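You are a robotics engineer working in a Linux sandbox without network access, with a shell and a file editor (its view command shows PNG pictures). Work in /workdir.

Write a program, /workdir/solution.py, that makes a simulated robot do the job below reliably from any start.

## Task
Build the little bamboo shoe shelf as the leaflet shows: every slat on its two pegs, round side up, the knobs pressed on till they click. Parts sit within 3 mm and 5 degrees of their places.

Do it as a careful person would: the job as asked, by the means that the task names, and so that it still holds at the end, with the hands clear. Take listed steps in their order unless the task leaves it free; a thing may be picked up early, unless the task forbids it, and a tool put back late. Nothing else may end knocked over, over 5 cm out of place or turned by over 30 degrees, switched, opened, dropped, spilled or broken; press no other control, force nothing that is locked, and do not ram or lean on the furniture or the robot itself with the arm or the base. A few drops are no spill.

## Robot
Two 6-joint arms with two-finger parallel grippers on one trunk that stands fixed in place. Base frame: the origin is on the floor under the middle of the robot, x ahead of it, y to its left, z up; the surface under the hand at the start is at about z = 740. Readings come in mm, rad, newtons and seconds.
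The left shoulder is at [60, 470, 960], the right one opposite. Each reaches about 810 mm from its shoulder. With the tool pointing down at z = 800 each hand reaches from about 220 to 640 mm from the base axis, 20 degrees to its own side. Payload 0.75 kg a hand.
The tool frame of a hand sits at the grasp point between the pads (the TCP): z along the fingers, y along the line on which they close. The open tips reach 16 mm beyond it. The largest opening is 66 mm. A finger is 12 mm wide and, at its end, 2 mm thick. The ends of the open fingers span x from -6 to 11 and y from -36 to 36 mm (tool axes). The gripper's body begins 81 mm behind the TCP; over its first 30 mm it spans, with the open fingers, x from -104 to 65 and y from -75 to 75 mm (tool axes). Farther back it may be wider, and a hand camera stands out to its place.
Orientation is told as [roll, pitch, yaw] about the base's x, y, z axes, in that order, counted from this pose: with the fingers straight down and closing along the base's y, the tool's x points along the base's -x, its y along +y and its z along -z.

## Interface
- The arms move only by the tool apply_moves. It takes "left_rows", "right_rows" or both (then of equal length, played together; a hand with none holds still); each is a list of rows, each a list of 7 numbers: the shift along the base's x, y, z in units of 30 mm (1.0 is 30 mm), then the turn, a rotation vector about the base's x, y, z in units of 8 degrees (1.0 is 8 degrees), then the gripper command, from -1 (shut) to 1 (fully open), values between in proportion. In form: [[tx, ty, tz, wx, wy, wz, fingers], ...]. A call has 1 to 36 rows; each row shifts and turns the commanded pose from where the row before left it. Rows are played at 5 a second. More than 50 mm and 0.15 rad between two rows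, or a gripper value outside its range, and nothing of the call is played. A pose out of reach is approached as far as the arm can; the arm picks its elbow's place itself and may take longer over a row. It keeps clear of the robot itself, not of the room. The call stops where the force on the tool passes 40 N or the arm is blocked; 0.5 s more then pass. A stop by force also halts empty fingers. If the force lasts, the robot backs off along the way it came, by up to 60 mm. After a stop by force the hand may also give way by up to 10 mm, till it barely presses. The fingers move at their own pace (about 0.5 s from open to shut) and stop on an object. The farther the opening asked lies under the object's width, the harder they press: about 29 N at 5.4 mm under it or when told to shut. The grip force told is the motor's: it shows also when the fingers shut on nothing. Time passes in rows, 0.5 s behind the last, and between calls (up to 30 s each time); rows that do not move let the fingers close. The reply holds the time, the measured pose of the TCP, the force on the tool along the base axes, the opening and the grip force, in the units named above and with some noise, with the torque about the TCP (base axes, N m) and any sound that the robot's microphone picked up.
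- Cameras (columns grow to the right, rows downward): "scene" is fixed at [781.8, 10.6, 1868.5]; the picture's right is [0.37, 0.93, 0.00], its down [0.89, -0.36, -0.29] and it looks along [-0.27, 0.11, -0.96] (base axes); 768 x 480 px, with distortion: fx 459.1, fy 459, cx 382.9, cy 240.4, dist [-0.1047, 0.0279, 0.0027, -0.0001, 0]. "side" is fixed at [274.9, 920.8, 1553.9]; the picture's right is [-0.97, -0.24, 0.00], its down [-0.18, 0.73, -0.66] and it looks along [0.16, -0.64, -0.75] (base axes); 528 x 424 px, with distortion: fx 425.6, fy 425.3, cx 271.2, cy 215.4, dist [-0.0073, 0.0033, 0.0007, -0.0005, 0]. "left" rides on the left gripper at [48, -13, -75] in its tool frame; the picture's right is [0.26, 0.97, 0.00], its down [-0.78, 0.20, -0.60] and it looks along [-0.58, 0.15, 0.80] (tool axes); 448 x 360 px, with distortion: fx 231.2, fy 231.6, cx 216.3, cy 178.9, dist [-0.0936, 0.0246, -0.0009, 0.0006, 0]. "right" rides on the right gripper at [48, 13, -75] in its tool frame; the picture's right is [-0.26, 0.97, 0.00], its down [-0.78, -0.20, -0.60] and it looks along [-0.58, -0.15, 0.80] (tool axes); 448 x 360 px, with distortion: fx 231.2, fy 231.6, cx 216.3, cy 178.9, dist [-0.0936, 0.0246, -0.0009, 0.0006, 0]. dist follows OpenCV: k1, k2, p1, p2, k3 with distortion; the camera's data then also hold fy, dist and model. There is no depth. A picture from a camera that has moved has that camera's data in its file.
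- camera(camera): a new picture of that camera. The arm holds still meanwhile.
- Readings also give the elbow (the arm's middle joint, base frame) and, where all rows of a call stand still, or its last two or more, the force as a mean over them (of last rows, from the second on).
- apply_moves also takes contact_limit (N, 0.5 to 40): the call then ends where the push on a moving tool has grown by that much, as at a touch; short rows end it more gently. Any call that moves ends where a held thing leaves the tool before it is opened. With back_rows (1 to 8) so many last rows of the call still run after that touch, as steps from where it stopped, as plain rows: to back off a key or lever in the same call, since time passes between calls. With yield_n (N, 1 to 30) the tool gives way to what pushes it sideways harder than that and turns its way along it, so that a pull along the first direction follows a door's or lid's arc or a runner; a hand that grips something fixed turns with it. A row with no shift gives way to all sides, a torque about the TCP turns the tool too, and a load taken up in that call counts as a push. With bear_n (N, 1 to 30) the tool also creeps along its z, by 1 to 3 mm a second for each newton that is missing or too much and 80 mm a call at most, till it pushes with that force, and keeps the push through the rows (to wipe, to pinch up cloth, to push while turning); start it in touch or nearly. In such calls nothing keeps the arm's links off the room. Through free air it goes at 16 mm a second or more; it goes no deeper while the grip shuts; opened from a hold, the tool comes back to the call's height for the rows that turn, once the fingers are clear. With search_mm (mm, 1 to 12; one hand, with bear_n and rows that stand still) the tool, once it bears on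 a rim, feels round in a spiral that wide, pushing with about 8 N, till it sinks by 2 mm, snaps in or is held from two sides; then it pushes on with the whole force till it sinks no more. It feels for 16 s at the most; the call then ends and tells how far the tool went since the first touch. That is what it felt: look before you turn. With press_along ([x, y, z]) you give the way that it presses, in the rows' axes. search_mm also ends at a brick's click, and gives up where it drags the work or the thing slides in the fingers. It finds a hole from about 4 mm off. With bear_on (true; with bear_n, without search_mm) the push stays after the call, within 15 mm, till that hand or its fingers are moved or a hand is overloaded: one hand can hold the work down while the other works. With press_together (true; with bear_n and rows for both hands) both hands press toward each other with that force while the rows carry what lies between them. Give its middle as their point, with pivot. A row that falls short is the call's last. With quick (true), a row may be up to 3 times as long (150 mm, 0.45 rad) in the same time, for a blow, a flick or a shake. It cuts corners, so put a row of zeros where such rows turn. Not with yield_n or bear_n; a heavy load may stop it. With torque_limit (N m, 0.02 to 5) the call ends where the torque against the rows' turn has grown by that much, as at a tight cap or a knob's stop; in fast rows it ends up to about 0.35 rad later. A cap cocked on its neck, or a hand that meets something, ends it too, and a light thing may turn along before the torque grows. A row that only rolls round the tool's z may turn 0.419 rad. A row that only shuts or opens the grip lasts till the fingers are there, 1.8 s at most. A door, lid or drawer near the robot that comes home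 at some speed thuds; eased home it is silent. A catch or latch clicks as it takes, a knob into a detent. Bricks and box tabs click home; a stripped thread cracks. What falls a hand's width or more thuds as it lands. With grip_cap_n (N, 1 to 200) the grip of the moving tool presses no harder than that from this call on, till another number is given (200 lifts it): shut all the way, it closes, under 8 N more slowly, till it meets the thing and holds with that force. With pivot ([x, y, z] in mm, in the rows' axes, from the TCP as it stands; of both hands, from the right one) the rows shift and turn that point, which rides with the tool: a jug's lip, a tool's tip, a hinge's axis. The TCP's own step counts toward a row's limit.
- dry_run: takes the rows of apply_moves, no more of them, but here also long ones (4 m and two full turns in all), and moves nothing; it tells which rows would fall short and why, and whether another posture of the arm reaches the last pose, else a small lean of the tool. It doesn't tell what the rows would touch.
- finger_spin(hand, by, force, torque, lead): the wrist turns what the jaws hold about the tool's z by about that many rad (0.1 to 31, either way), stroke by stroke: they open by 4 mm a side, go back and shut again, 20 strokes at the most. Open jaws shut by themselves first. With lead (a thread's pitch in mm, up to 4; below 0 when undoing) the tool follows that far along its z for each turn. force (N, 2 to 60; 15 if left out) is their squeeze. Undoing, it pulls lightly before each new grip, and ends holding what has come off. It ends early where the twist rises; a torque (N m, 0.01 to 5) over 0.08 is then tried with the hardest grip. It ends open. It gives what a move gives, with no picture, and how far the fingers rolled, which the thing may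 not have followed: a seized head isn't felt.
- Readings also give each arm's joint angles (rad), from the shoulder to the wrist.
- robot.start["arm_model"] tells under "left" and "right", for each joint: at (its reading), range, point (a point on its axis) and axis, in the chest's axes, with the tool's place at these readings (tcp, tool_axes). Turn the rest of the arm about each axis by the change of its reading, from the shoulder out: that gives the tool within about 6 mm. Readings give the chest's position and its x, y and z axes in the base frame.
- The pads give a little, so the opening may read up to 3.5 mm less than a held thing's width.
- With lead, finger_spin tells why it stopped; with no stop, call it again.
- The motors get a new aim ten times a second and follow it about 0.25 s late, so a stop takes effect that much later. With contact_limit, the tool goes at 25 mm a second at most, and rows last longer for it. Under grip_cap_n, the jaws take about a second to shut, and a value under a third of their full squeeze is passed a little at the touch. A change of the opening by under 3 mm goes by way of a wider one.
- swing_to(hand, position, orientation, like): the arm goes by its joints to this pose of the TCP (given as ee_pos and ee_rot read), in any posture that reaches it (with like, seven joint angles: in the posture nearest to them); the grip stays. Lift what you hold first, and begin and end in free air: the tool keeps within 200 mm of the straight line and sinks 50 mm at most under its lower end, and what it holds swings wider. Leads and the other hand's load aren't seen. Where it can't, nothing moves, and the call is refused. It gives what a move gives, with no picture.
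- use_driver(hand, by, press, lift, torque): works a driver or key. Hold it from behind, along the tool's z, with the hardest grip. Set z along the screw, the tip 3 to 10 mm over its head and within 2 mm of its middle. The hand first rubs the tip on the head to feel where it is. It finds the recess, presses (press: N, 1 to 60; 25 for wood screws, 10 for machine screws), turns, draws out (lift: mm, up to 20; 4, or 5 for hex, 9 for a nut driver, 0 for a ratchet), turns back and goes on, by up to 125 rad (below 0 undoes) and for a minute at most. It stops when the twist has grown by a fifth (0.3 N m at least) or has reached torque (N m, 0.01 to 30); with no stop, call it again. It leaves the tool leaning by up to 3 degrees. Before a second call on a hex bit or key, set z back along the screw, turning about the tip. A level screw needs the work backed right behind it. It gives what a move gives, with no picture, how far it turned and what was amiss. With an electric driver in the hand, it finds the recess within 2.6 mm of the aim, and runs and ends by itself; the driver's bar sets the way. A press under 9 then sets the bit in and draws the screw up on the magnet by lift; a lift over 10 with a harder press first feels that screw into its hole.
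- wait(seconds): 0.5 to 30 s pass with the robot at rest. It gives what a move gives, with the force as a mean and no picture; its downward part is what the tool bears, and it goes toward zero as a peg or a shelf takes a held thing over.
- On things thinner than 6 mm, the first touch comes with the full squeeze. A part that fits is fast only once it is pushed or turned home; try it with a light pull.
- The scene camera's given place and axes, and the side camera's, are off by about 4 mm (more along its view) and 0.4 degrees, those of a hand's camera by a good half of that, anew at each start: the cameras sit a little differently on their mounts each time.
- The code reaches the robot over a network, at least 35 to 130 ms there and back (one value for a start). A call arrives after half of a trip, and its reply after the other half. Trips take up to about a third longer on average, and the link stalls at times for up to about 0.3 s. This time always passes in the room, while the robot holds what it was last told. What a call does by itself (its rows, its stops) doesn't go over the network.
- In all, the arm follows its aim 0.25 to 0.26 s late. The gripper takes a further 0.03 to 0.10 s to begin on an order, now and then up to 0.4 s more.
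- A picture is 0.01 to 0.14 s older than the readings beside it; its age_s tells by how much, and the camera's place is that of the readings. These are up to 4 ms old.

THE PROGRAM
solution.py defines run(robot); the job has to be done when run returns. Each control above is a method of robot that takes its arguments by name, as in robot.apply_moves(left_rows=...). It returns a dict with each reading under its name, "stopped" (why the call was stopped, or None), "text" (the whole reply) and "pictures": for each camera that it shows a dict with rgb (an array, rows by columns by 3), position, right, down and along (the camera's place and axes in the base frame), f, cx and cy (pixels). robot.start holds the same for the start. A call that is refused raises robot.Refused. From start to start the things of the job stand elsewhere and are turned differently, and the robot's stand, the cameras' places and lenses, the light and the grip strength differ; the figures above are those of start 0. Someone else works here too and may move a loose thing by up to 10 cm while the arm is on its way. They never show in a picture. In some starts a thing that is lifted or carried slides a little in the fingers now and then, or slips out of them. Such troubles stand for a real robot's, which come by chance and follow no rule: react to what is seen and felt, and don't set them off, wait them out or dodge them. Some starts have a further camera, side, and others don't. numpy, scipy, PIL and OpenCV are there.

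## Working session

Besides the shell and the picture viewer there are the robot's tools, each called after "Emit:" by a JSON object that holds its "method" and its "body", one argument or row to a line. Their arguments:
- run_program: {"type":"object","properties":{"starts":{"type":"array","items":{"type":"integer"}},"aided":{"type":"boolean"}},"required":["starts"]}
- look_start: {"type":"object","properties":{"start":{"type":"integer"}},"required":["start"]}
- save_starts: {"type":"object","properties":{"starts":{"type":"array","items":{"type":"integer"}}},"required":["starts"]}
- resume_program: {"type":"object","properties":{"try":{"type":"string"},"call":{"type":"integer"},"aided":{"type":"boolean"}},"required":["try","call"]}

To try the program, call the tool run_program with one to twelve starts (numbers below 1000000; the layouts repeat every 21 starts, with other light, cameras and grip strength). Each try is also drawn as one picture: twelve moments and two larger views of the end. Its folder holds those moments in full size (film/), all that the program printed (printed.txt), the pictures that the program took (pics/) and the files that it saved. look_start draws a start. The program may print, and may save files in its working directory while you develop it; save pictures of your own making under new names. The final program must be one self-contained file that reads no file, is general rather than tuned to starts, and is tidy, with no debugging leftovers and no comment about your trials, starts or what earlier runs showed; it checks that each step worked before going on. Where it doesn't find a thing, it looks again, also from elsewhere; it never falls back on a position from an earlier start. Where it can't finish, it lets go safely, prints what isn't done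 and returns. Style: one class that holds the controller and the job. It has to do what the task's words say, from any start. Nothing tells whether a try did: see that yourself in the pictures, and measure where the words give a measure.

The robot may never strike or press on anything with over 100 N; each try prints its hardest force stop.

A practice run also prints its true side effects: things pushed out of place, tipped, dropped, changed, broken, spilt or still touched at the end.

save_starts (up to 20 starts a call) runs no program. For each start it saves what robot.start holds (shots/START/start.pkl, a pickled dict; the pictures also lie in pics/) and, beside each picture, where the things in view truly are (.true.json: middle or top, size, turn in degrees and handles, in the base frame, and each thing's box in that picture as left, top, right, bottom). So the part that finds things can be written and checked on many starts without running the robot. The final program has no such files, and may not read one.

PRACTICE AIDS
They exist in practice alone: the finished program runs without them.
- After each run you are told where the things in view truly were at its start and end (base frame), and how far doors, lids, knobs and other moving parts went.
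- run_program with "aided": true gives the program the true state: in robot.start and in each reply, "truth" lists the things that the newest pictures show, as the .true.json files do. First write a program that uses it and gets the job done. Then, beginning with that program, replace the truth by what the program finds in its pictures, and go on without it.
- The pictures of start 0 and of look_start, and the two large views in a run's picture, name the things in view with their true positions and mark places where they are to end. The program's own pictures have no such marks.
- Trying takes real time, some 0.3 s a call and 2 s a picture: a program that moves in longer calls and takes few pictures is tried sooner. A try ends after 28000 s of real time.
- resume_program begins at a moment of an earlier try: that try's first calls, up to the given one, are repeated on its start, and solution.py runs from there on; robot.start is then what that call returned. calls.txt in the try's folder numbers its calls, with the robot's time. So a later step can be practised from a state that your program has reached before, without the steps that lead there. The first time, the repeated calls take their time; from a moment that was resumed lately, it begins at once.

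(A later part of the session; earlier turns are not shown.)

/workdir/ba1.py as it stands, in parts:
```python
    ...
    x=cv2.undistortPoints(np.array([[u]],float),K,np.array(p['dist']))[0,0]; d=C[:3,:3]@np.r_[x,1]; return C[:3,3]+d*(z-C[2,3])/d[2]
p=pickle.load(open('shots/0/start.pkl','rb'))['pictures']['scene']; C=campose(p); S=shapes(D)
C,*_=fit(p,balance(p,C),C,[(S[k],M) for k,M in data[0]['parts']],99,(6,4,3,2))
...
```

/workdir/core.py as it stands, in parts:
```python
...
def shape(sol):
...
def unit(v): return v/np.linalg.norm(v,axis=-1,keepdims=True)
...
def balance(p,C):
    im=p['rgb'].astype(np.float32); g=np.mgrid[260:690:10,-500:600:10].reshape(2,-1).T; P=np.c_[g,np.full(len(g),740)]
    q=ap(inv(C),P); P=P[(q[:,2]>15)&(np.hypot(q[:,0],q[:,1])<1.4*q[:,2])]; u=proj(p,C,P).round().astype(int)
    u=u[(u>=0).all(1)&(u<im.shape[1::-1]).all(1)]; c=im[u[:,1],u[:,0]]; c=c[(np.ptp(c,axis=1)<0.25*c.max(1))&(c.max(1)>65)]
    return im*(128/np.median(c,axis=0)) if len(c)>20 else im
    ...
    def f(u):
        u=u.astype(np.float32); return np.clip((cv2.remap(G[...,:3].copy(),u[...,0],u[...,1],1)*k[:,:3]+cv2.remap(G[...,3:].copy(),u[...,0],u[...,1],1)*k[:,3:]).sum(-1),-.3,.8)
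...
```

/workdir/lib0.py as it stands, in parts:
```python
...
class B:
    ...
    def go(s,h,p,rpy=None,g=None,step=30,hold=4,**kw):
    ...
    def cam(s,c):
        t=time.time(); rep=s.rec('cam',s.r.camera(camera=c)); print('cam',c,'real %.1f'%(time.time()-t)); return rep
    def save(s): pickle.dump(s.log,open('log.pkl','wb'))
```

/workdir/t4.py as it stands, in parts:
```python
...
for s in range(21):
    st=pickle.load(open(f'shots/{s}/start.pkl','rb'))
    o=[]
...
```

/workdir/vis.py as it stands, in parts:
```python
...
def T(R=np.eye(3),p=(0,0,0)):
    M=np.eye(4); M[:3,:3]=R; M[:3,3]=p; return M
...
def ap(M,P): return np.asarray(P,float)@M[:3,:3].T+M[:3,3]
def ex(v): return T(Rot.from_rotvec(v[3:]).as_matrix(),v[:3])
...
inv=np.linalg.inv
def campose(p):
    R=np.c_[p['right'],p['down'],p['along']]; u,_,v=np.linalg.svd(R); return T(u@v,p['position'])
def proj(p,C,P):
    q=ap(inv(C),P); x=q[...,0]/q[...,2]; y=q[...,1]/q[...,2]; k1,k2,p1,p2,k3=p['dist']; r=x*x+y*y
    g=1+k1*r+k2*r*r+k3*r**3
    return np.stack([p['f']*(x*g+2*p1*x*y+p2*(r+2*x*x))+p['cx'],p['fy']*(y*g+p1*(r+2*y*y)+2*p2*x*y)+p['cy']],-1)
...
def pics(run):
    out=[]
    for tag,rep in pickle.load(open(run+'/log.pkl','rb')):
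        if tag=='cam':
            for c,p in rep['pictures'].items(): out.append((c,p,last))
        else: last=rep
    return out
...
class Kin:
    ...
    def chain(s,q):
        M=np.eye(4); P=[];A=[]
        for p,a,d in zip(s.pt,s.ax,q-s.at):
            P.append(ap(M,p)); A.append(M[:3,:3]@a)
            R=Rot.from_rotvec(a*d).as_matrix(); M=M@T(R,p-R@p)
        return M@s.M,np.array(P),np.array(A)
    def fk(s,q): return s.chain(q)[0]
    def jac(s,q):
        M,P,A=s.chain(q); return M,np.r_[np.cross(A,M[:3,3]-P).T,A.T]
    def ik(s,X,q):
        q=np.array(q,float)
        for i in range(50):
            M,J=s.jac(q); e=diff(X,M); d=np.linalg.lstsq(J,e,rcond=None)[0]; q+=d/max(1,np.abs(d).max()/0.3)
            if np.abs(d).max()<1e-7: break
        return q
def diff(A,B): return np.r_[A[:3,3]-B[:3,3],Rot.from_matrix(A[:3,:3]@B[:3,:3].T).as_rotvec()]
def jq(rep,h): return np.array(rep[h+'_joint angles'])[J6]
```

View /workdir/v/a.png

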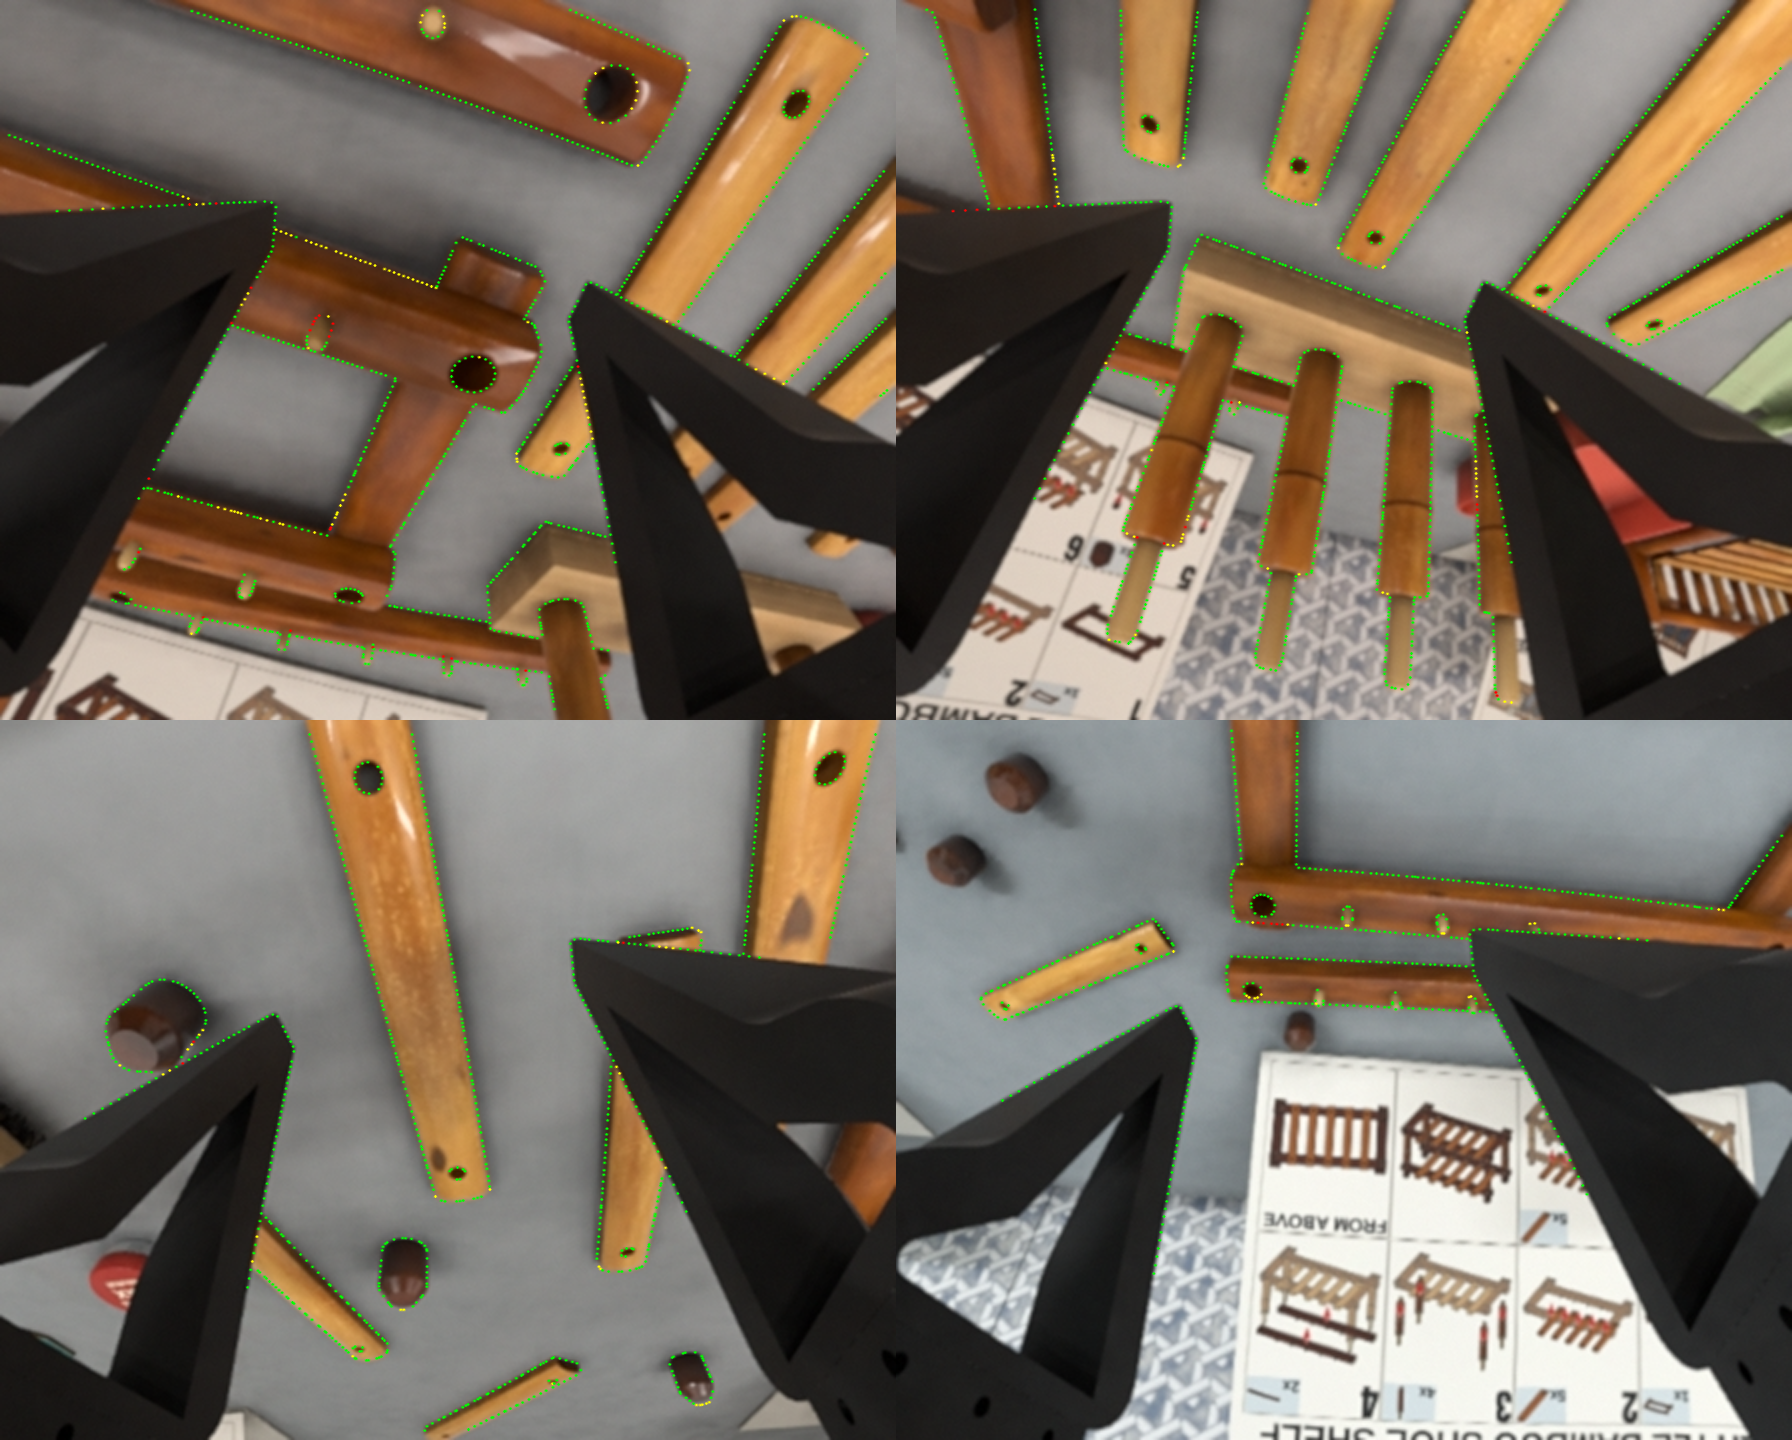

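```bash
cd /workdir; cat > t6.py <<'E'
from core import *
np.set_printoptions(suppress=True,linewidth=200,precision=1)
D,data=pickle.load(open('ba1.pkl','rb'))
def torque(k,q):
    M,P,A=k.chain(q); tcp=M[:3,3]
    pts=[(1,(P[1]+P[2])/2,0.8),(2,(P[2]+P[3])/2,0.8),(3,P[4],0.45),(4,P[5],0.15),(5,ap(M,[-10,0,-85]),0.55)]
    t=np.zeros(6)
    for j,c,m in pts:
        for i in range(j+1): t[i]+=A[i]@np.cross(c-P[i],[0,0,-9.81*m])/1000
    return t
out=[]
for d in data[1:]:
    L=pickle.load(open(d['run']+'/log.pkl','rb')); st=L[0][1]
    for h in('left','right'):
        k=Kin(st,h); rows=[]; prev=None
        for v in d['views']:
            if v['h']!=h: continue
            Xr=campose(v['p'])@inv(ex(v['mnt'])); q=k.ik(Xr,jq(v['rep'],h)); Xt=v['C']@inv(d['mount'][h]); qt=k.ik(Xt,q)
            _,p,R=v['rep']['cmd']; qc=k.ik(T(R,p),q)
            rows.append((q,qt,qc,torque(k,q),Xt,Xr))
        out.append((k,rows))
        if d is data[1]:
          for r in rows[:14]: print(h,'q',r[0].round(1),'dq',1000*(r[1]-r[0]),'lag',1000*(r[0]-r[2]),'tau',r[3][1:5])
pickle.dump(out,open('t6.pkl','wb'))
def feats(k,r,opt,mid):
    q,qt,qc,tau,Xt,Xr=r; M,J=k.jac(q); cols=[J]
    if 'g' in opt: cols.append((J*tau)[:,1:5])
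    if 's' in opt: cols.append((J*np.tanh(tau/0.05))[:,3:5])
    if 'l' in opt: cols.append(J*(q-qc-mid)*50)
    if 'b' in opt:
        x=M[:3,3]-[400,0,740]; B=np.eye(6); B[:3,3:]=-np.array([[0,-x[2],x[1]],[x[2],0,-x[0]],[-x[1],x[0],0]]); cols.append(B)
    if 'm' in opt: B=np.zeros((6,6)); B[:3,:3]=M[:3,:3]; B[3:,3:]=M[:3,:3]; cols.append(B)
    if 'q' in opt: cols+= [J*np.sin(q),J*np.cos(q)]
    return np.hstack(cols),diff(Xt,Xr)
Wt=np.array([1,1,1,250,250,250.])
np.set_printoptions(precision=2)
for opt in ('','g','gb','gbm','gbms','gbml','gbmls','gbmlsq'):
    res=[]
    for k,rows in out:
        mid=np.mean([r[0]-r[2] for r in rows],0); F=[feats(k,r,opt,mid) for r in rows]; e=[]
        for i in range(len(F)):
            A=np.vstack([f[0]*Wt[:,None] for j,f in enumerate(F) if j!=i]); b=np.concatenate([f[1]*Wt for j,f in enumerate(F) if j!=i])
            x=np.linalg.solve(A.T@A+1e-3*np.eye(A.shape[1]),A.T@b); e.append(F[i][1]-F[i][0]@x)
        e=np.array(e); res.append(np.r_[e[:,:3].std(0),np.degrees(e[:,3:].std(0))])
        if opt=='gbmls': print('   ',x[:6]*1000,x[6:10]*1000,x[10:12]*1000,x[12:18]*1000,x[18:21],x[21:24]*1000,x[24:27],x[27:]*1000)
    print(opt,*res)
E
python3 t6.py | sed 's/  */ /g'
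```

```text
left q [ 0.9 0.7 1.1 -0.1 1.1 0.1] dq [ 9.5 -20.1 39.8 -15.5 -55.9 17.9] lag [ -6.1 -15.1 3.4 23.8 17.5 -16. ] tau [9.7 4.3 0.1 0.2]
left q [1. 0.7 1.1 0.1 1.3 1. ] dq [ 13.9 -11.3 23.5 -17. -44.4 20.2] lag [ -0.6 -29.2 25.9 -7.1 -16.5 6.1] tau [ 9.6 4.1 -0. 0.1]
left q [ 0.9 0.3 1.7 -0.2 0.8 0.2] dq [ 12.4 -18.2 33.9 -25.7 -52.3 29.2] lag [ -6.2 15.2 -4.5 35.6 15. -33.3] tau [7.5 4.1 0.1 0.3]
left q [ 1.1 0.3 1.6 -0.2 1.1 0.6] dq [ 18.1 -11.7 23. -21.6 -40.8 28. ] lag [ -8.4 12.1 1.7 11.1 7.3 -16.5] tau [7.4 4.2 0.1 0.2]
left q [0.9 0.7 0.9 0.2 1.5 1.1] dq [ 11.7 -19. 34.1 -13.5 -49. 12.6] lag [ -0.9 -24.5 28.5 -6.9 -11.7 -3.2] tau [ 9.6 4.2 -0.1 0.1]
left q [0.8 0.5 1.6 0.2 1.2 0.2] dq [ 12.6 -17.8 31.8 -14.1 -54. 18.1] lag [-4.7 16.5 7.1 16.4 9. -2.3] tau [ 8. 3.6 -0.1 -0.1]
left q [0.8 0.9 0.8 0.1 1.3 1. ] dq [ 11.4 -21. 41.5 -14.8 -54.6 14.7] lag [ -1. -32.6 46.7 -1.1 -21.1 -1.1] tau [10.5 4.3 -0. 0.1]
left q [ 1. 0.3 1.7 -0.5 1. 1.5] dq [ 18.3 -7.5 20.9 -22.8 -33.7 32.2] lag [ 3.1 10. 9.1 -3.1 5.4 1.3] tau [ 7.3 3.7 0.3 -0. ]
left q [ 1. 0.3 1.9 -0.4 0.7 0.8] dq [ 16.6 -7.7 19.9 -32. -35. 41.5] lag [ -9.2 7.1 2.9 27.2 5.4 -31.4] tau [7. 3.6 0.2 0.2]
left q [ 1.1 0.8 1.1 -0.2 1.3 1.3] dq [ 13.5 -7.4 20.2 -16.2 -38.2 21.2] lag [ -3. -33.4 49.1 -5.2 -20.1 0.2] tau [9.8 4. 0.2 0. ]
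left q [ 0.9 0.1 2.2 -0.3 0.6 1. ] dq [ 18.7 -11.1 22.8 -41.7 -36.5 52.6] lag [ -5.5 -2.2 -0. 32.3 10.8 -34.9] tau [5.5 3.4 0.1 0.2]
left q [ 0.8 0.6 1.3 -0.1 1. 0.8] dq [ 12.5 -13.5 26.6 -18.9 -45.3 23.9] lag [ -0.9 -28. 34.8 0.2 -16.7 -0.8] tau [9.1 4. 0.1 0.1]
left q [ 0.7 0.4 1.5 0.1 1.2 -0.2] dq [ 8.5 -20.1 31.6 -10.3 -49.8 12.8] lag [ -8.9 27.8 -11.5 20.7 15.2 -13.4] tau [ 8. 4.1 -0.1 0.1]
left q [0.7 0.8 0.7 0. 1.8 0.1] dq [ 10.7 -27.6 50.5 -12.3 -58.7 13.7] lag [-7.4 -8.9 -3.1 18. 8.7 0.1] tau [ 9.8 4.1 0. -0.1]
right q [ 1. 0.4 1.7 -0.1 1.1 1.2] dq [ -0.2 -18.7 20.3 51.2 -43. 57.6] lag [ 0.9 -20.2 15. -10.2 -3.3 7.6] tau [ 7.5 3.5 0.1 -0. ]
right q [ 0.9 0.8 0.7 -0. 1.9 0.1] dq [ -7.2 -47.8 75.1 53.7 -71.5 53.7] lag [ -1. -18.2 40.3 12.2 -23.9 0.7] tau [10. 4.1 0. -0.1]
right q [ 0.9 0.5 1.4 -0. 1.3 0.5] dq [ -5.1 -28.3 34.7 51.7 -52.8 51.6] lag [-7.9 20.9 11.6 8.1 -2.4 -8.9] tau [8.6 4. 0. 0. ]
right q [0.6 0.7 0.9 0.2 1.7 0.6] dq [-10.5 -44.5 69.1 49.9 -68.1 42. ] lag [-0.8 -7.1 11.5 1.9 -6.9 -1.6] tau [ 9.6 4.1 -0.1 -0. ]
right q [ 1.1 0.6 1.2 -0.2 1.3 1.4] dq [ -1.1 -22.9 27.7 46.1 -46.4 59.2] lag [ 2.1 -16.7 33.8 -11.2 -13. 5.4] tau [9.3 4.1 0.2 0.1]
right q [ 1.1 0.5 1.4 -0.1 1.1 0.5] dq [ -1.5 -25.8 30.8 45.5 -50.1 59.7] lag [-2.5 22.6 6.4 6.1 -0.1 -8.5] tau [8.7 4.1 0.1 0.1]
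right q [ 0.9 0.6 1.4 -0.2 1.3 -0.8] dq [ -8.5 -28.6 42.2 53.9 -58.2 50.7] lag [ -3.5 -8.8 -1.1 26.2 11.8 -11.8] tau [ 8.9 3.8 0.1 -0.1]
right q [ 0.7 0.5 1.3 -0. 1.2 0.1] dq [-10.8 -33. 45.6 52.8 -57.1 46.5] lag [ -1.5 27.9 18.8 12.3 -1.5 -16.6] tau [8.9 4.2 0. 0.1]
right q [ 0.9 0.5 1.5 -0.1 0.9 0.4] dq [ -2.7 -26.7 34.5 42.5 -54. 60.2] lag [ -2.4 13. 16.9 13.5 -1.5 -11. ] tau [8.4 4.1 0.1 0.3]
right q [ 1.1 0.7 1.3 0.1 1.2 -0.3] dq [ -3.5 -27.8 37.7 51.4 -58.3 51.1] lag [ -8.5 -9.7 14.3 20.2 -0.7 -13.6] tau [ 9.3 4. -0. 0.1]
right q [ 0.8 0.7 0.9 -0.2 1.5 0.8] dq [ -4.5 -33.6 50.3 44.5 -57. 59.4] lag [ 3.2 -10.9 23.1 2.9 -13.2 -5.8] tau [9.6 4.3 0.2 0.1]
right q [ 0.6 0.7 1.2 0.2 1.3 -1.3] dq [-14.6 -32. 52.6 58.9 -62.9 34. ] lag [ 1.2 -2. 4.8 13.1 18.6 1.6] tau [ 9.4 3.9 -0.2 -0. ]
right q [ 1. 0.6 1.3 0.2 1.2 -0.5] dq [ -5.2 -29.8 38.9 53.9 -58.3 46.1] lag [-3.6 26.7 18.2 16.9 -1. -5.9] tau [ 9. 4. -0.2 0.1]
right q [ 1.2 0.3 1.6 -0.3 1.1 0.5] dq [ 1.4 -22.7 22.1 43.7 -41.6 63.1] lag [ -1.2 17.8 8.3 12.2 -12.3 -11.1] tau [7.6 4.2 0.2 0.2]
 [0.87 0.92 0.7 0.34 0.19 0.2 ] [0.66 2.23 0.89 0.22 0.16 0.16] [0.42 0.98 0.59 0.08 0.08 0.03] [1.06 1.94 0.63 0.24 0.21 0.07]
g [0.94 0.95 0.68 0.33 0.19 0.21] [0.62 2.09 0.97 0.26 0.14 0.17] [0.45 1.01 0.41 0.08 0.09 0.03] [1.07 1.97 0.52 0.27 0.2 0.07]
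gb [0.91 0.7 0.41 0.2 0.16 0.07] [0.37 0.71 0.4 0.16 0.1 0.07] [0.45 0.59 0.42 0.07 0.09 0.03] [0.61 0.38 0.38 0.1 0.08 0.05]
gbm [0.43 0.32 0.2 0.07 0.12 0.05] [0.27 0.34 0.31 0.07 0.07 0.07] [0.32 0.24 0.29 0.05 0.09 0.03] [0.35 0.31 0.35 0.07 0.07 0.05]
gbms [0.43 0.33 0.2 0.07 0.12 0.05] [0.27 0.35 0.31 0.06 0.08 0.07] [0.32 0.25 0.29 0.05 0.09 0.03] [0.36 0.31 0.35 0.07 0.07 0.05]
gbml [0.43 0.31 0.23 0.07 0.12 0.06] [0.27 0.35 0.22 0.07 0.08 0.07] [0.33 0.25 0.31 0.05 0.09 0.03] [0.33 0.34 0.34 0.07 0.08 0.05]
 [ 4.73 2.28 14.35 -3.15 -37.93 40.71] [ 0.19 -1.39 -5.95 -3.98] [0.56 0.29] [-1.46 -0.15 -0.25 -0.25 0.27 -0.22] [-0.18 0.25 3.31] [-2.15 -9.38 1.99] [ 1.52 0.22 -1.06] [-3.95 -4.27 34.99]
 [ -4.84 9.26 -8.09 46.56 -33.48 -20.18] [-0.46 -0.74 -2.63 -6.69] [0.18 0.56] [ 0.21 -0.56 -0.66 -0.15 -1.05 1.04] [-3.77 -5.21 1.85] [ 5.35 3.61 -12.51] [ 0.8 0.43 -1.6 ] [ 0.9 -3.59 62.82]
 [ 23.7 -14.58 12.47 -67.33 1.97 3.9 ] [ 0.31 -2.42 -2.96 -1.1 ] [-0.04 -0.03] [ 0.24 0.07 -0.41 -0.38 -0.68 -0.33] [ 0.44 -0.61 -7.62] [ 6.86 5.65 -3.65] [-0.75 0.82 -1.21] [-0.2 -1.63 33.46]
 [ 28.84 -12.65 4.28 -46.22 -25.37 -30.81] [ 0.52 -3.48 1.64 -0.56] [-0.39 -0.08] [-1.86 0.37 0.21 -0.02 -0.1 -0.43] [-2.37 -3.28 -9.34] [ -8.25 9.65 -24.39] [-0.39 0.53 -2.16] [ 0.55 -2. 43.77]
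gbmls [0.43 0.32 0.23 0.07 0.12 0.06] [0.27 0.36 0.22 0.06 0.08 0.07] [0.33 0.25 0.31 0.05 0.09 0.03] [0.34 0.35 0.34 0.07 0.08 0.05]
gbmlsq [0.44 0.34 0.22 0.07 0.11 0.07] [0.24 0.36 0.24 0.06 0.09 0.07] [0.28 0.25 0.29 0.05 0.09 0.04] [0.24 0.29 0.34 0.07 0.08 0.04]
```

```bash
cd /workdir; df -h . | tail -1; cat lib0.py > solution.py; cat >> solution.py <<'E'
def run(robot):
    b=B(robot); b.log.append(('start',robot.start))
    b.go('right',[250,-470,1080],[0,0,0]); b.go('right',[60,-770,1080],[0,0,-90]); 
    b.go('left',[400,250,1050],[0,0,0])
    for p,R in [([480,100,1000],Rot.from_euler('zyz',[a,-70,-42],degrees=True)) for a in (0,90,0,-90)]:
        b.go('left',p,R.as_euler('xyz',degrees=True)); b.cam('scene'); b.cam('side')
    b.go('left',[400,250,1050],[0,0,0]); b.go('left',[330,150,900],[0,0,0]); b.cam('side')
    b.go('left',[330,150,900],[0,0,-90]); b.cam('side')
    b.go('left',[300,470,1080],[0,0,0]); b.go('left',[60,770,1080],[0,0,90]); b.cam('scene'); b.cam('side')
    b.save()
E
```

```text
/dev/vda        252G  1.7G   80G   3% /
```

Emit:
{"method": "run_program", "body": {
  "starts": [3]
}}

```text
start 3: the program ran to its end; ended at 41 s after 24 calls; force stops 0; side effects: none; picture: runs/006_start3/film.png
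truly, at the start (base frame, mm): shelf frame middle [458.0, 24.0, 763.0], turned -90.0 degrees; bamboo slat middle [343.0, 229.0, 744.0], turned -85.0 degrees; bamboo slat middle [329.0, -175.0, 744.0], turned -88.0 degrees; bamboo slat middle [359.0, 280.0, 744.0], turned -86.0 degrees; bamboo slat middle [376.0, -231.0, 744.0], turned -85.0 degrees; bamboo slat middle [357.0, 347.0, 744.0], turned -92.0 degrees; bamboo slat middle [381.0, -399.0, 744.0], turned 96.0 degrees; bamboo slat middle [362.0, 407.0, 744.0], turned -91.0 degrees; bamboo slat middle [324.0, -313.0, 744.0], turned -94.0 degrees; bamboo slat middle [372.0, 495.0, 744.0], turned -99.0 degrees; bamboo slat middle [585.0, -451.0, 744.0], turned 11.0 degrees; top rail middle [281.0, 29.0, 755.0], turned -95.0 degrees; top rail middle [583.0, 35.0, 755.0], turned -90.0 degrees; bamboo post middle [528.0, 424.0, 829.0], turned -99.0 degrees; bamboo post middle [518.0, 368.0, 829.0], turned -99.0 degrees; bamboo post middle [509.0, 313.0, 829.0], turned -99.0 degrees
truly, at the end (base frame, mm): shelf frame middle [458.0, 24.0, 763.0], turned -90.0 degrees; bamboo slat middle [343.0, 229.0, 744.0], turned -85.0 degrees; bamboo slat middle [329.0, -175.0, 744.0], turned -88.0 degrees; bamboo slat middle [359.0, 280.0, 744.0], turned -86.0 degrees; bamboo slat middle [376.0, -231.0, 744.0], turned -85.0 degrees; bamboo slat middle [357.0, 347.0, 744.0], turned -92.0 degrees; bamboo slat middle [381.0, -399.0, 744.0], turned 96.0 degrees; bamboo slat middle [362.0, 407.0, 744.0], turned -91.0 degrees; bamboo slat middle [324.0, -313.0, 744.0], turned -94.0 degrees; bamboo slat middle [372.0, 495.0, 744.0], turned -99.0 degrees; bamboo slat middle [585.0, -451.0, 744.0], turned 11.0 degrees; top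 rail middle [281.0, 29.0, 755.0], turned -95.0 degrees; top rail middle [583.0, 35.0, 755.0], turned -90.0 degrees; bamboo post middle [528.0, 424.0, 829.0], turned -99.0 degrees; bamboo post middle [518.0, 368.0, 829.0], turned -99.0 degrees; bamboo post middle [509.0, 313.0, 829.0], turned -99.0 degrees
right cmd [ 250. -470. 1080.] [0, 0, 0] err [ 2.8 -0.3  3.9] [ 0.4  -0.23 -0.23] F [6.4, 0.7, 4.2] open 66.2 0.0 None t 3.6 real 3.0 []
right cmd [  60. -770. 1080.] [0, 0, -90] err [0.4 2.7 4.7] [-0.11 -0.8   0.5 ] F [0.2, 8.0, -5.8] open 66.2 0.0 None t 7.6 real 2.7 []
left cmd [ 400.  250. 1050.] [0, 0, 0] err [ 1.5 -3.4 -3.6] [0.17 1.2  0.11] F [11.2, -8.0, 3.1] open 65.8 0.0 None t 10.4 real 3.2 []
left cmd [ 480.  100. 1000.] [-1.90833281e-14 -7.00000000e+01 -4.20000000e+01] err [0.  1.5 9.4] [-0.48  0.02 -1.14] F [-0.5, -0.7, 4.3] open 65.8 0.0 None t 14.1 real 2.4 []
cam scene real 1.9
cam side real 1.0
left cmd [ 480.  100. 1000.] [-7.00000000e+01 -1.27222187e-14  4.80000000e+01] err [-0.4  2.9  6.2] [-0.1  -0.54  0.87] F [-2.0, 1.6, 4.4] open 65.8 0.1 None t 18.4 real 3.0 []
cam scene real 1.4
cam side real 0.8
left cmd [ 480.  100. 1000.] [-1.90833281e-14 -7.00000000e+01 -4.20000000e+01] err [-2.7  1.3  3.5] [-0.37  0.47 -1.33] F [-4.4, 3.9, 0.1] open 65.8 0.0 None t 22.7 real 2.6 []
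cam scene real 1.3
cam side real 0.7
left cmd [ 480.  100. 1000.] [  70.    0. -132.] err [-0.5  4.2 -0.7] [ 1.51  2.09 -0.53] F [-3.1, 5.0, -1.0] open 65.8 0.1 None t 26.9 real 2.9 []
cam scene real 1.4
cam side real 0.7
left cmd [ 400.  250. 1050.] [0, 0, 0] err [  56.1 -102.8  -50.7] [ 23.77 -53.41 -81.3 ] F [3.3, -1.4, -5.8] open 65.8 0.1 None t 29.2 real 1.9 []
left cmd [330. 150. 900.] [0, 0, 0] err [  55.  -103.   -34.3] [ 23.57 -55.2  -80.01] F [-3.4, 8.9, 3.1] open 65.8 0.1 None t 32.0 real 2.4 []
cam side real 1.0
left cmd [330. 150. 900.] [0, 0, -90] err [  51.4 -103.8  -31.7] [-55.89 -23.08 -79.81] F [-8.6, 5.3, 2.9] open 65.8 0.0 None t 36.1 real 5.0 []
cam side real 1.1
left cmd [ 300.  470. 1080.] [0, 0, 0] err [  52.2 -108.   -39.2] [ 22.43 -54.84 -80.46] F [4.6, -2.3, -4.7] open 65.8 0.0 None t 40.2 real 2.8 []
left cmd [  60.  770. 1080.] [0, 0, 90] err [ 291.7 -406.9  -37.9] [  74.21  -31.35 -157.59] F [6.6, 1.5, -4.8] open 65.8 0.1 None t 41.0 real 1.4 []
cam scene real 1.2
cam side real 0.7
```

```bash
cd /workdir; cat > t7.py <<'E'
from core import *
np.set_printoptions(suppress=True,linewidth=200,precision=1)
L=pickle.load(open('runs/006_start3/log.pkl','rb'))
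for tag,r in L:
    if tag=='go':
        ks=[k for k in r if not k.startswith(('left_','right_','chest','cmd','text','time_s','stopped','pictures'))and 'allow' not in k]
        if ks: print({k:r[k] for k in ks}, r['left_joint angles'])
P=pics('runs/006_start3'); k=Kin(L[0][1],'left'); ims=[]
dq=np.array([12,-18,32,-15,-52,18])/1000
for c,p,rep in (P[0],P[2],P[6]):
    X=k.fk(jq(rep,'left')+dq); C=campose(p)
    v=inv(X)[:3,:3]@unit(X[:3,3]-C[:3,3]); a=1 if abs(v[0])>abs(v[1]) else 0; print(v)
    g=np.mgrid[-140:140:.4,-420:40:.4]; Q=np.zeros(g.shape[1:]+(3,)); Q[...,a]=g[0]; Q[...,2]=g[1]
    u=proj(p,C,ap(X,Q)).astype(np.float32); im=cv2.remap(p['rgb'][:,:,::-1],u[...,0],u[...,1],cv2.INTER_CUBIC); im=(255*np.clip(im/170.,0,1)**0.7).astype(np.uint8)
    for t in range(-100,101,50): cv2.line(im,(0,int((t+140)*2.5)),(1150,int((t+140)*2.5)),(0,255,0),1); cv2.putText(im,'xy'[a]+str(t),(1080,int((t+140)*2.5)),0,.6,(0,0,255),2)
    for t in range(-400,1,50): cv2.line(im,(int((t+420)*2.5),0),(int((t+420)*2.5),700),(0,255,0),1); cv2.putText(im,str(t),(int((t+420)*2.5),20),0,.6,(0,0,255),2)
    ims.append(cv2.resize(im,None,fx=.7,fy=.7,interpolation=cv2.INTER_AREA))
ims.append(cv2.resize(cv2.convertScaleAbs(P[1][1]['rgb'][:,:,::-1],alpha=1.5),ims[0].shape[1::-1]))
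cv2.imwrite('v/a.png',np.vstack([np.hstack(ims[:2]),np.hstack(ims[2:])]))
E
rm -f v/a.png; python3 t7.py
```

```text
{'left hand out of reach, approached as far as the arm can': 'row 6 (row 6: joint 6 at its end (1 is at the shoulder); short by 5.0 mm and 0.07 rad)'} [0.829, 0.117, 0.0, 1.908, 2.121, -0.447, -3.056]
{'left hand out of reach, approached as far as the arm can': 'row 1 (row 1: joint 4 at its end (1 is at the shoulder); short by 28.0 mm and 0.122 rad)'} [0.33, -0.681, 0.0, 2.492, -3.058, -0.387, 1.899]
[0.8 0.4 0.4]
[-0.3  0.8  0.4]
[ 0.4 -0.8  0.5]
```

View /workdir/v/a.png

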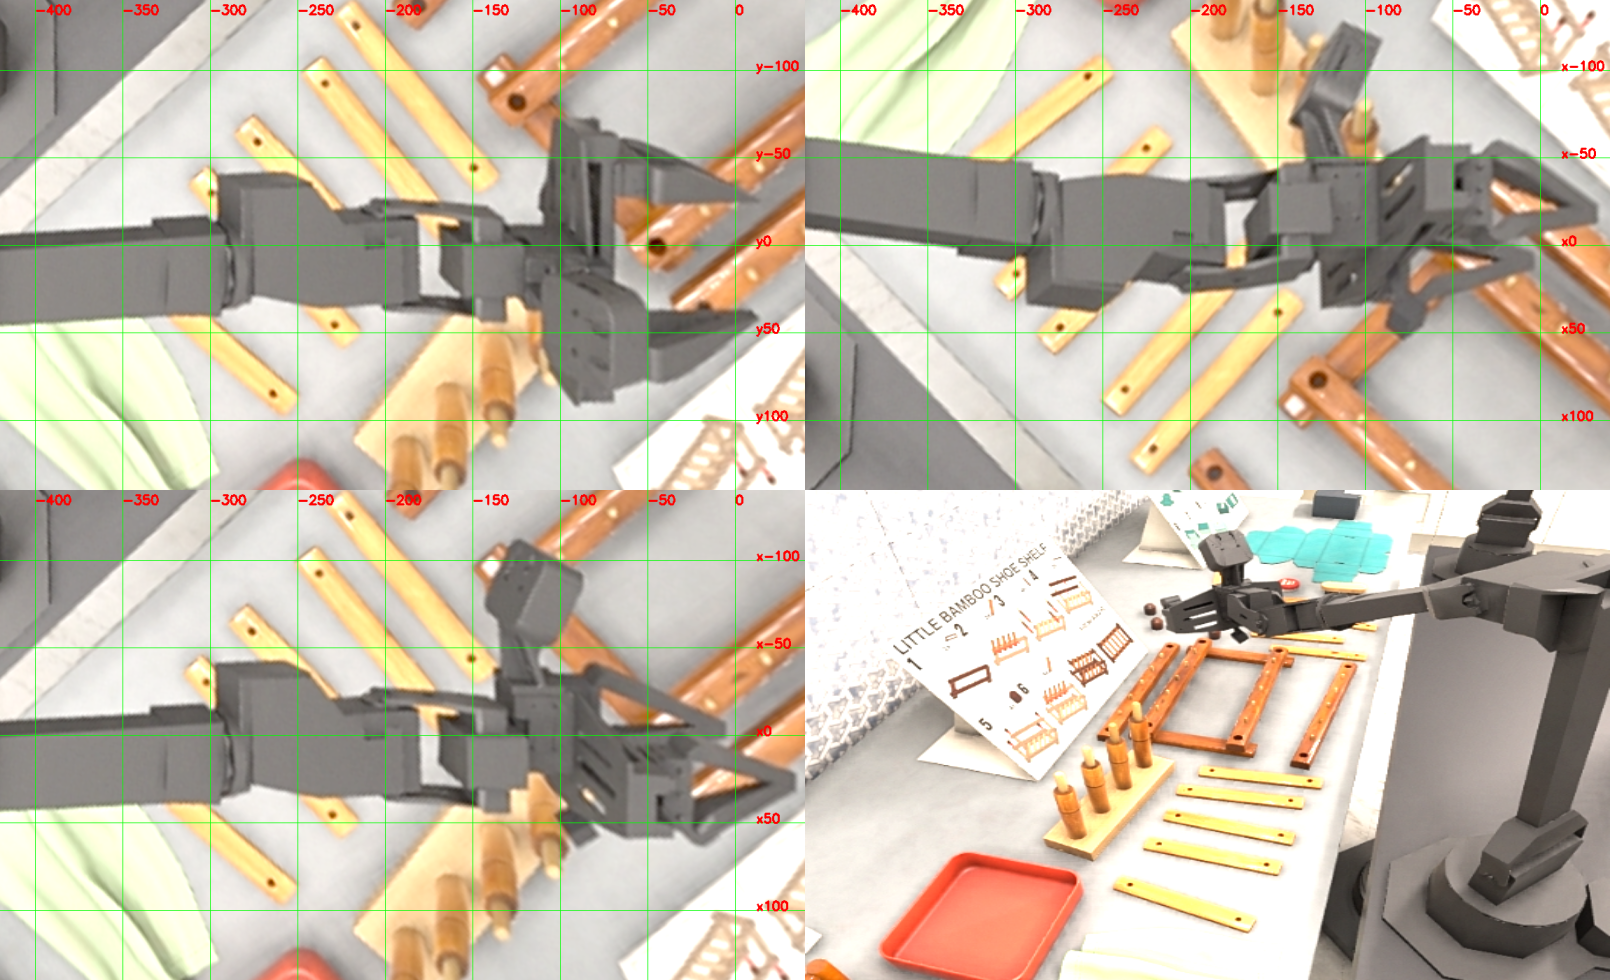

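```bash
cd /workdir; cat > t8.py <<'E'
from core import *
np.set_printoptions(suppress=True,linewidth=200,precision=1)
st=pickle.load(open('shots/0/start.pkl','rb'))
def ray(p,u):
    K=np.array([[p['f'],0,p['cx']],[0,p['fy'],p['cy']],[0,0,1]]); C=campose(p)
    x=cv2.undistortPoints(np.array([[u]],float)-.33,K,np.array(p['dist']))[0,0]; return C[:3,3],unit(C[:3,:3]@np.r_[x,1])
Q=[]
for a,b in zip([(363.3,316.7),(528.3,286.7),(589.3,336.7),(372.7,379.3)],[(225,151.7),(136.7,257.3),(45,154),(166.7,57.7)]):
    A=[];B=[]
    for o,d in (ray(st['pictures']['scene'],a),ray(st['pictures']['side'],b)):
        M=np.eye(3)-np.outer(d,d); A.append(M); B.append(M@o)
    Q.append(np.linalg.lstsq(np.vstack(A),np.concatenate(B),rcond=None)[0]); print(Q[-1])
print([np.linalg.norm(Q[i]-Q[i-1]).round(0) for i in range(4)],Q[2]-Q[1],Q[3]-Q[0])
ims=[]
for s in (0,4,13,15,3,9):
    p=pickle.load(open(f'shots/{s}/start.pkl','rb'))['pictures']['scene']; C=campose(p); im=balance(p,C)
    g=np.mgrid[150:950:2.5,850:-750:-2.5]; P=np.dstack([g[0],g[1],np.full(g[0].shape,746.)]); u=proj(p,C,P).astype(np.float32)
    o=np.clip(cv2.remap(im,u[...,0],u[...,1],1),0,255).astype(np.uint8)[::-1,:,::-1].copy()
    for x in range(200,901,100): cv2.putText(o,str(x),(0,int((950-x)/2.5)+4),0,.4,(0,255,255),1); cv2.line(o,(30,int((950-x)/2.5)),(640,int((950-x)/2.5)),(0,255,255),1) if x in(200,700) else 0
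    ims.append(o)
cv2.imwrite('v/a.png',np.vstack([np.hstack(ims[i:i+2]) for i in(0,2,4)]))
E
rm -f v/a.png; python3 t8.py
```

```text
[629.6  24.9 757.5]
[712.3 431.5 755.3]
[ 858.2  401.4 1009.5]
[ 774.9   -3.9 1012.3]
[np.float64(295.0), np.float64(415.0), np.float64(295.0), np.float64(414.0)] [146.  -30.1 254.2] [145.4 -28.8 254.8]
```

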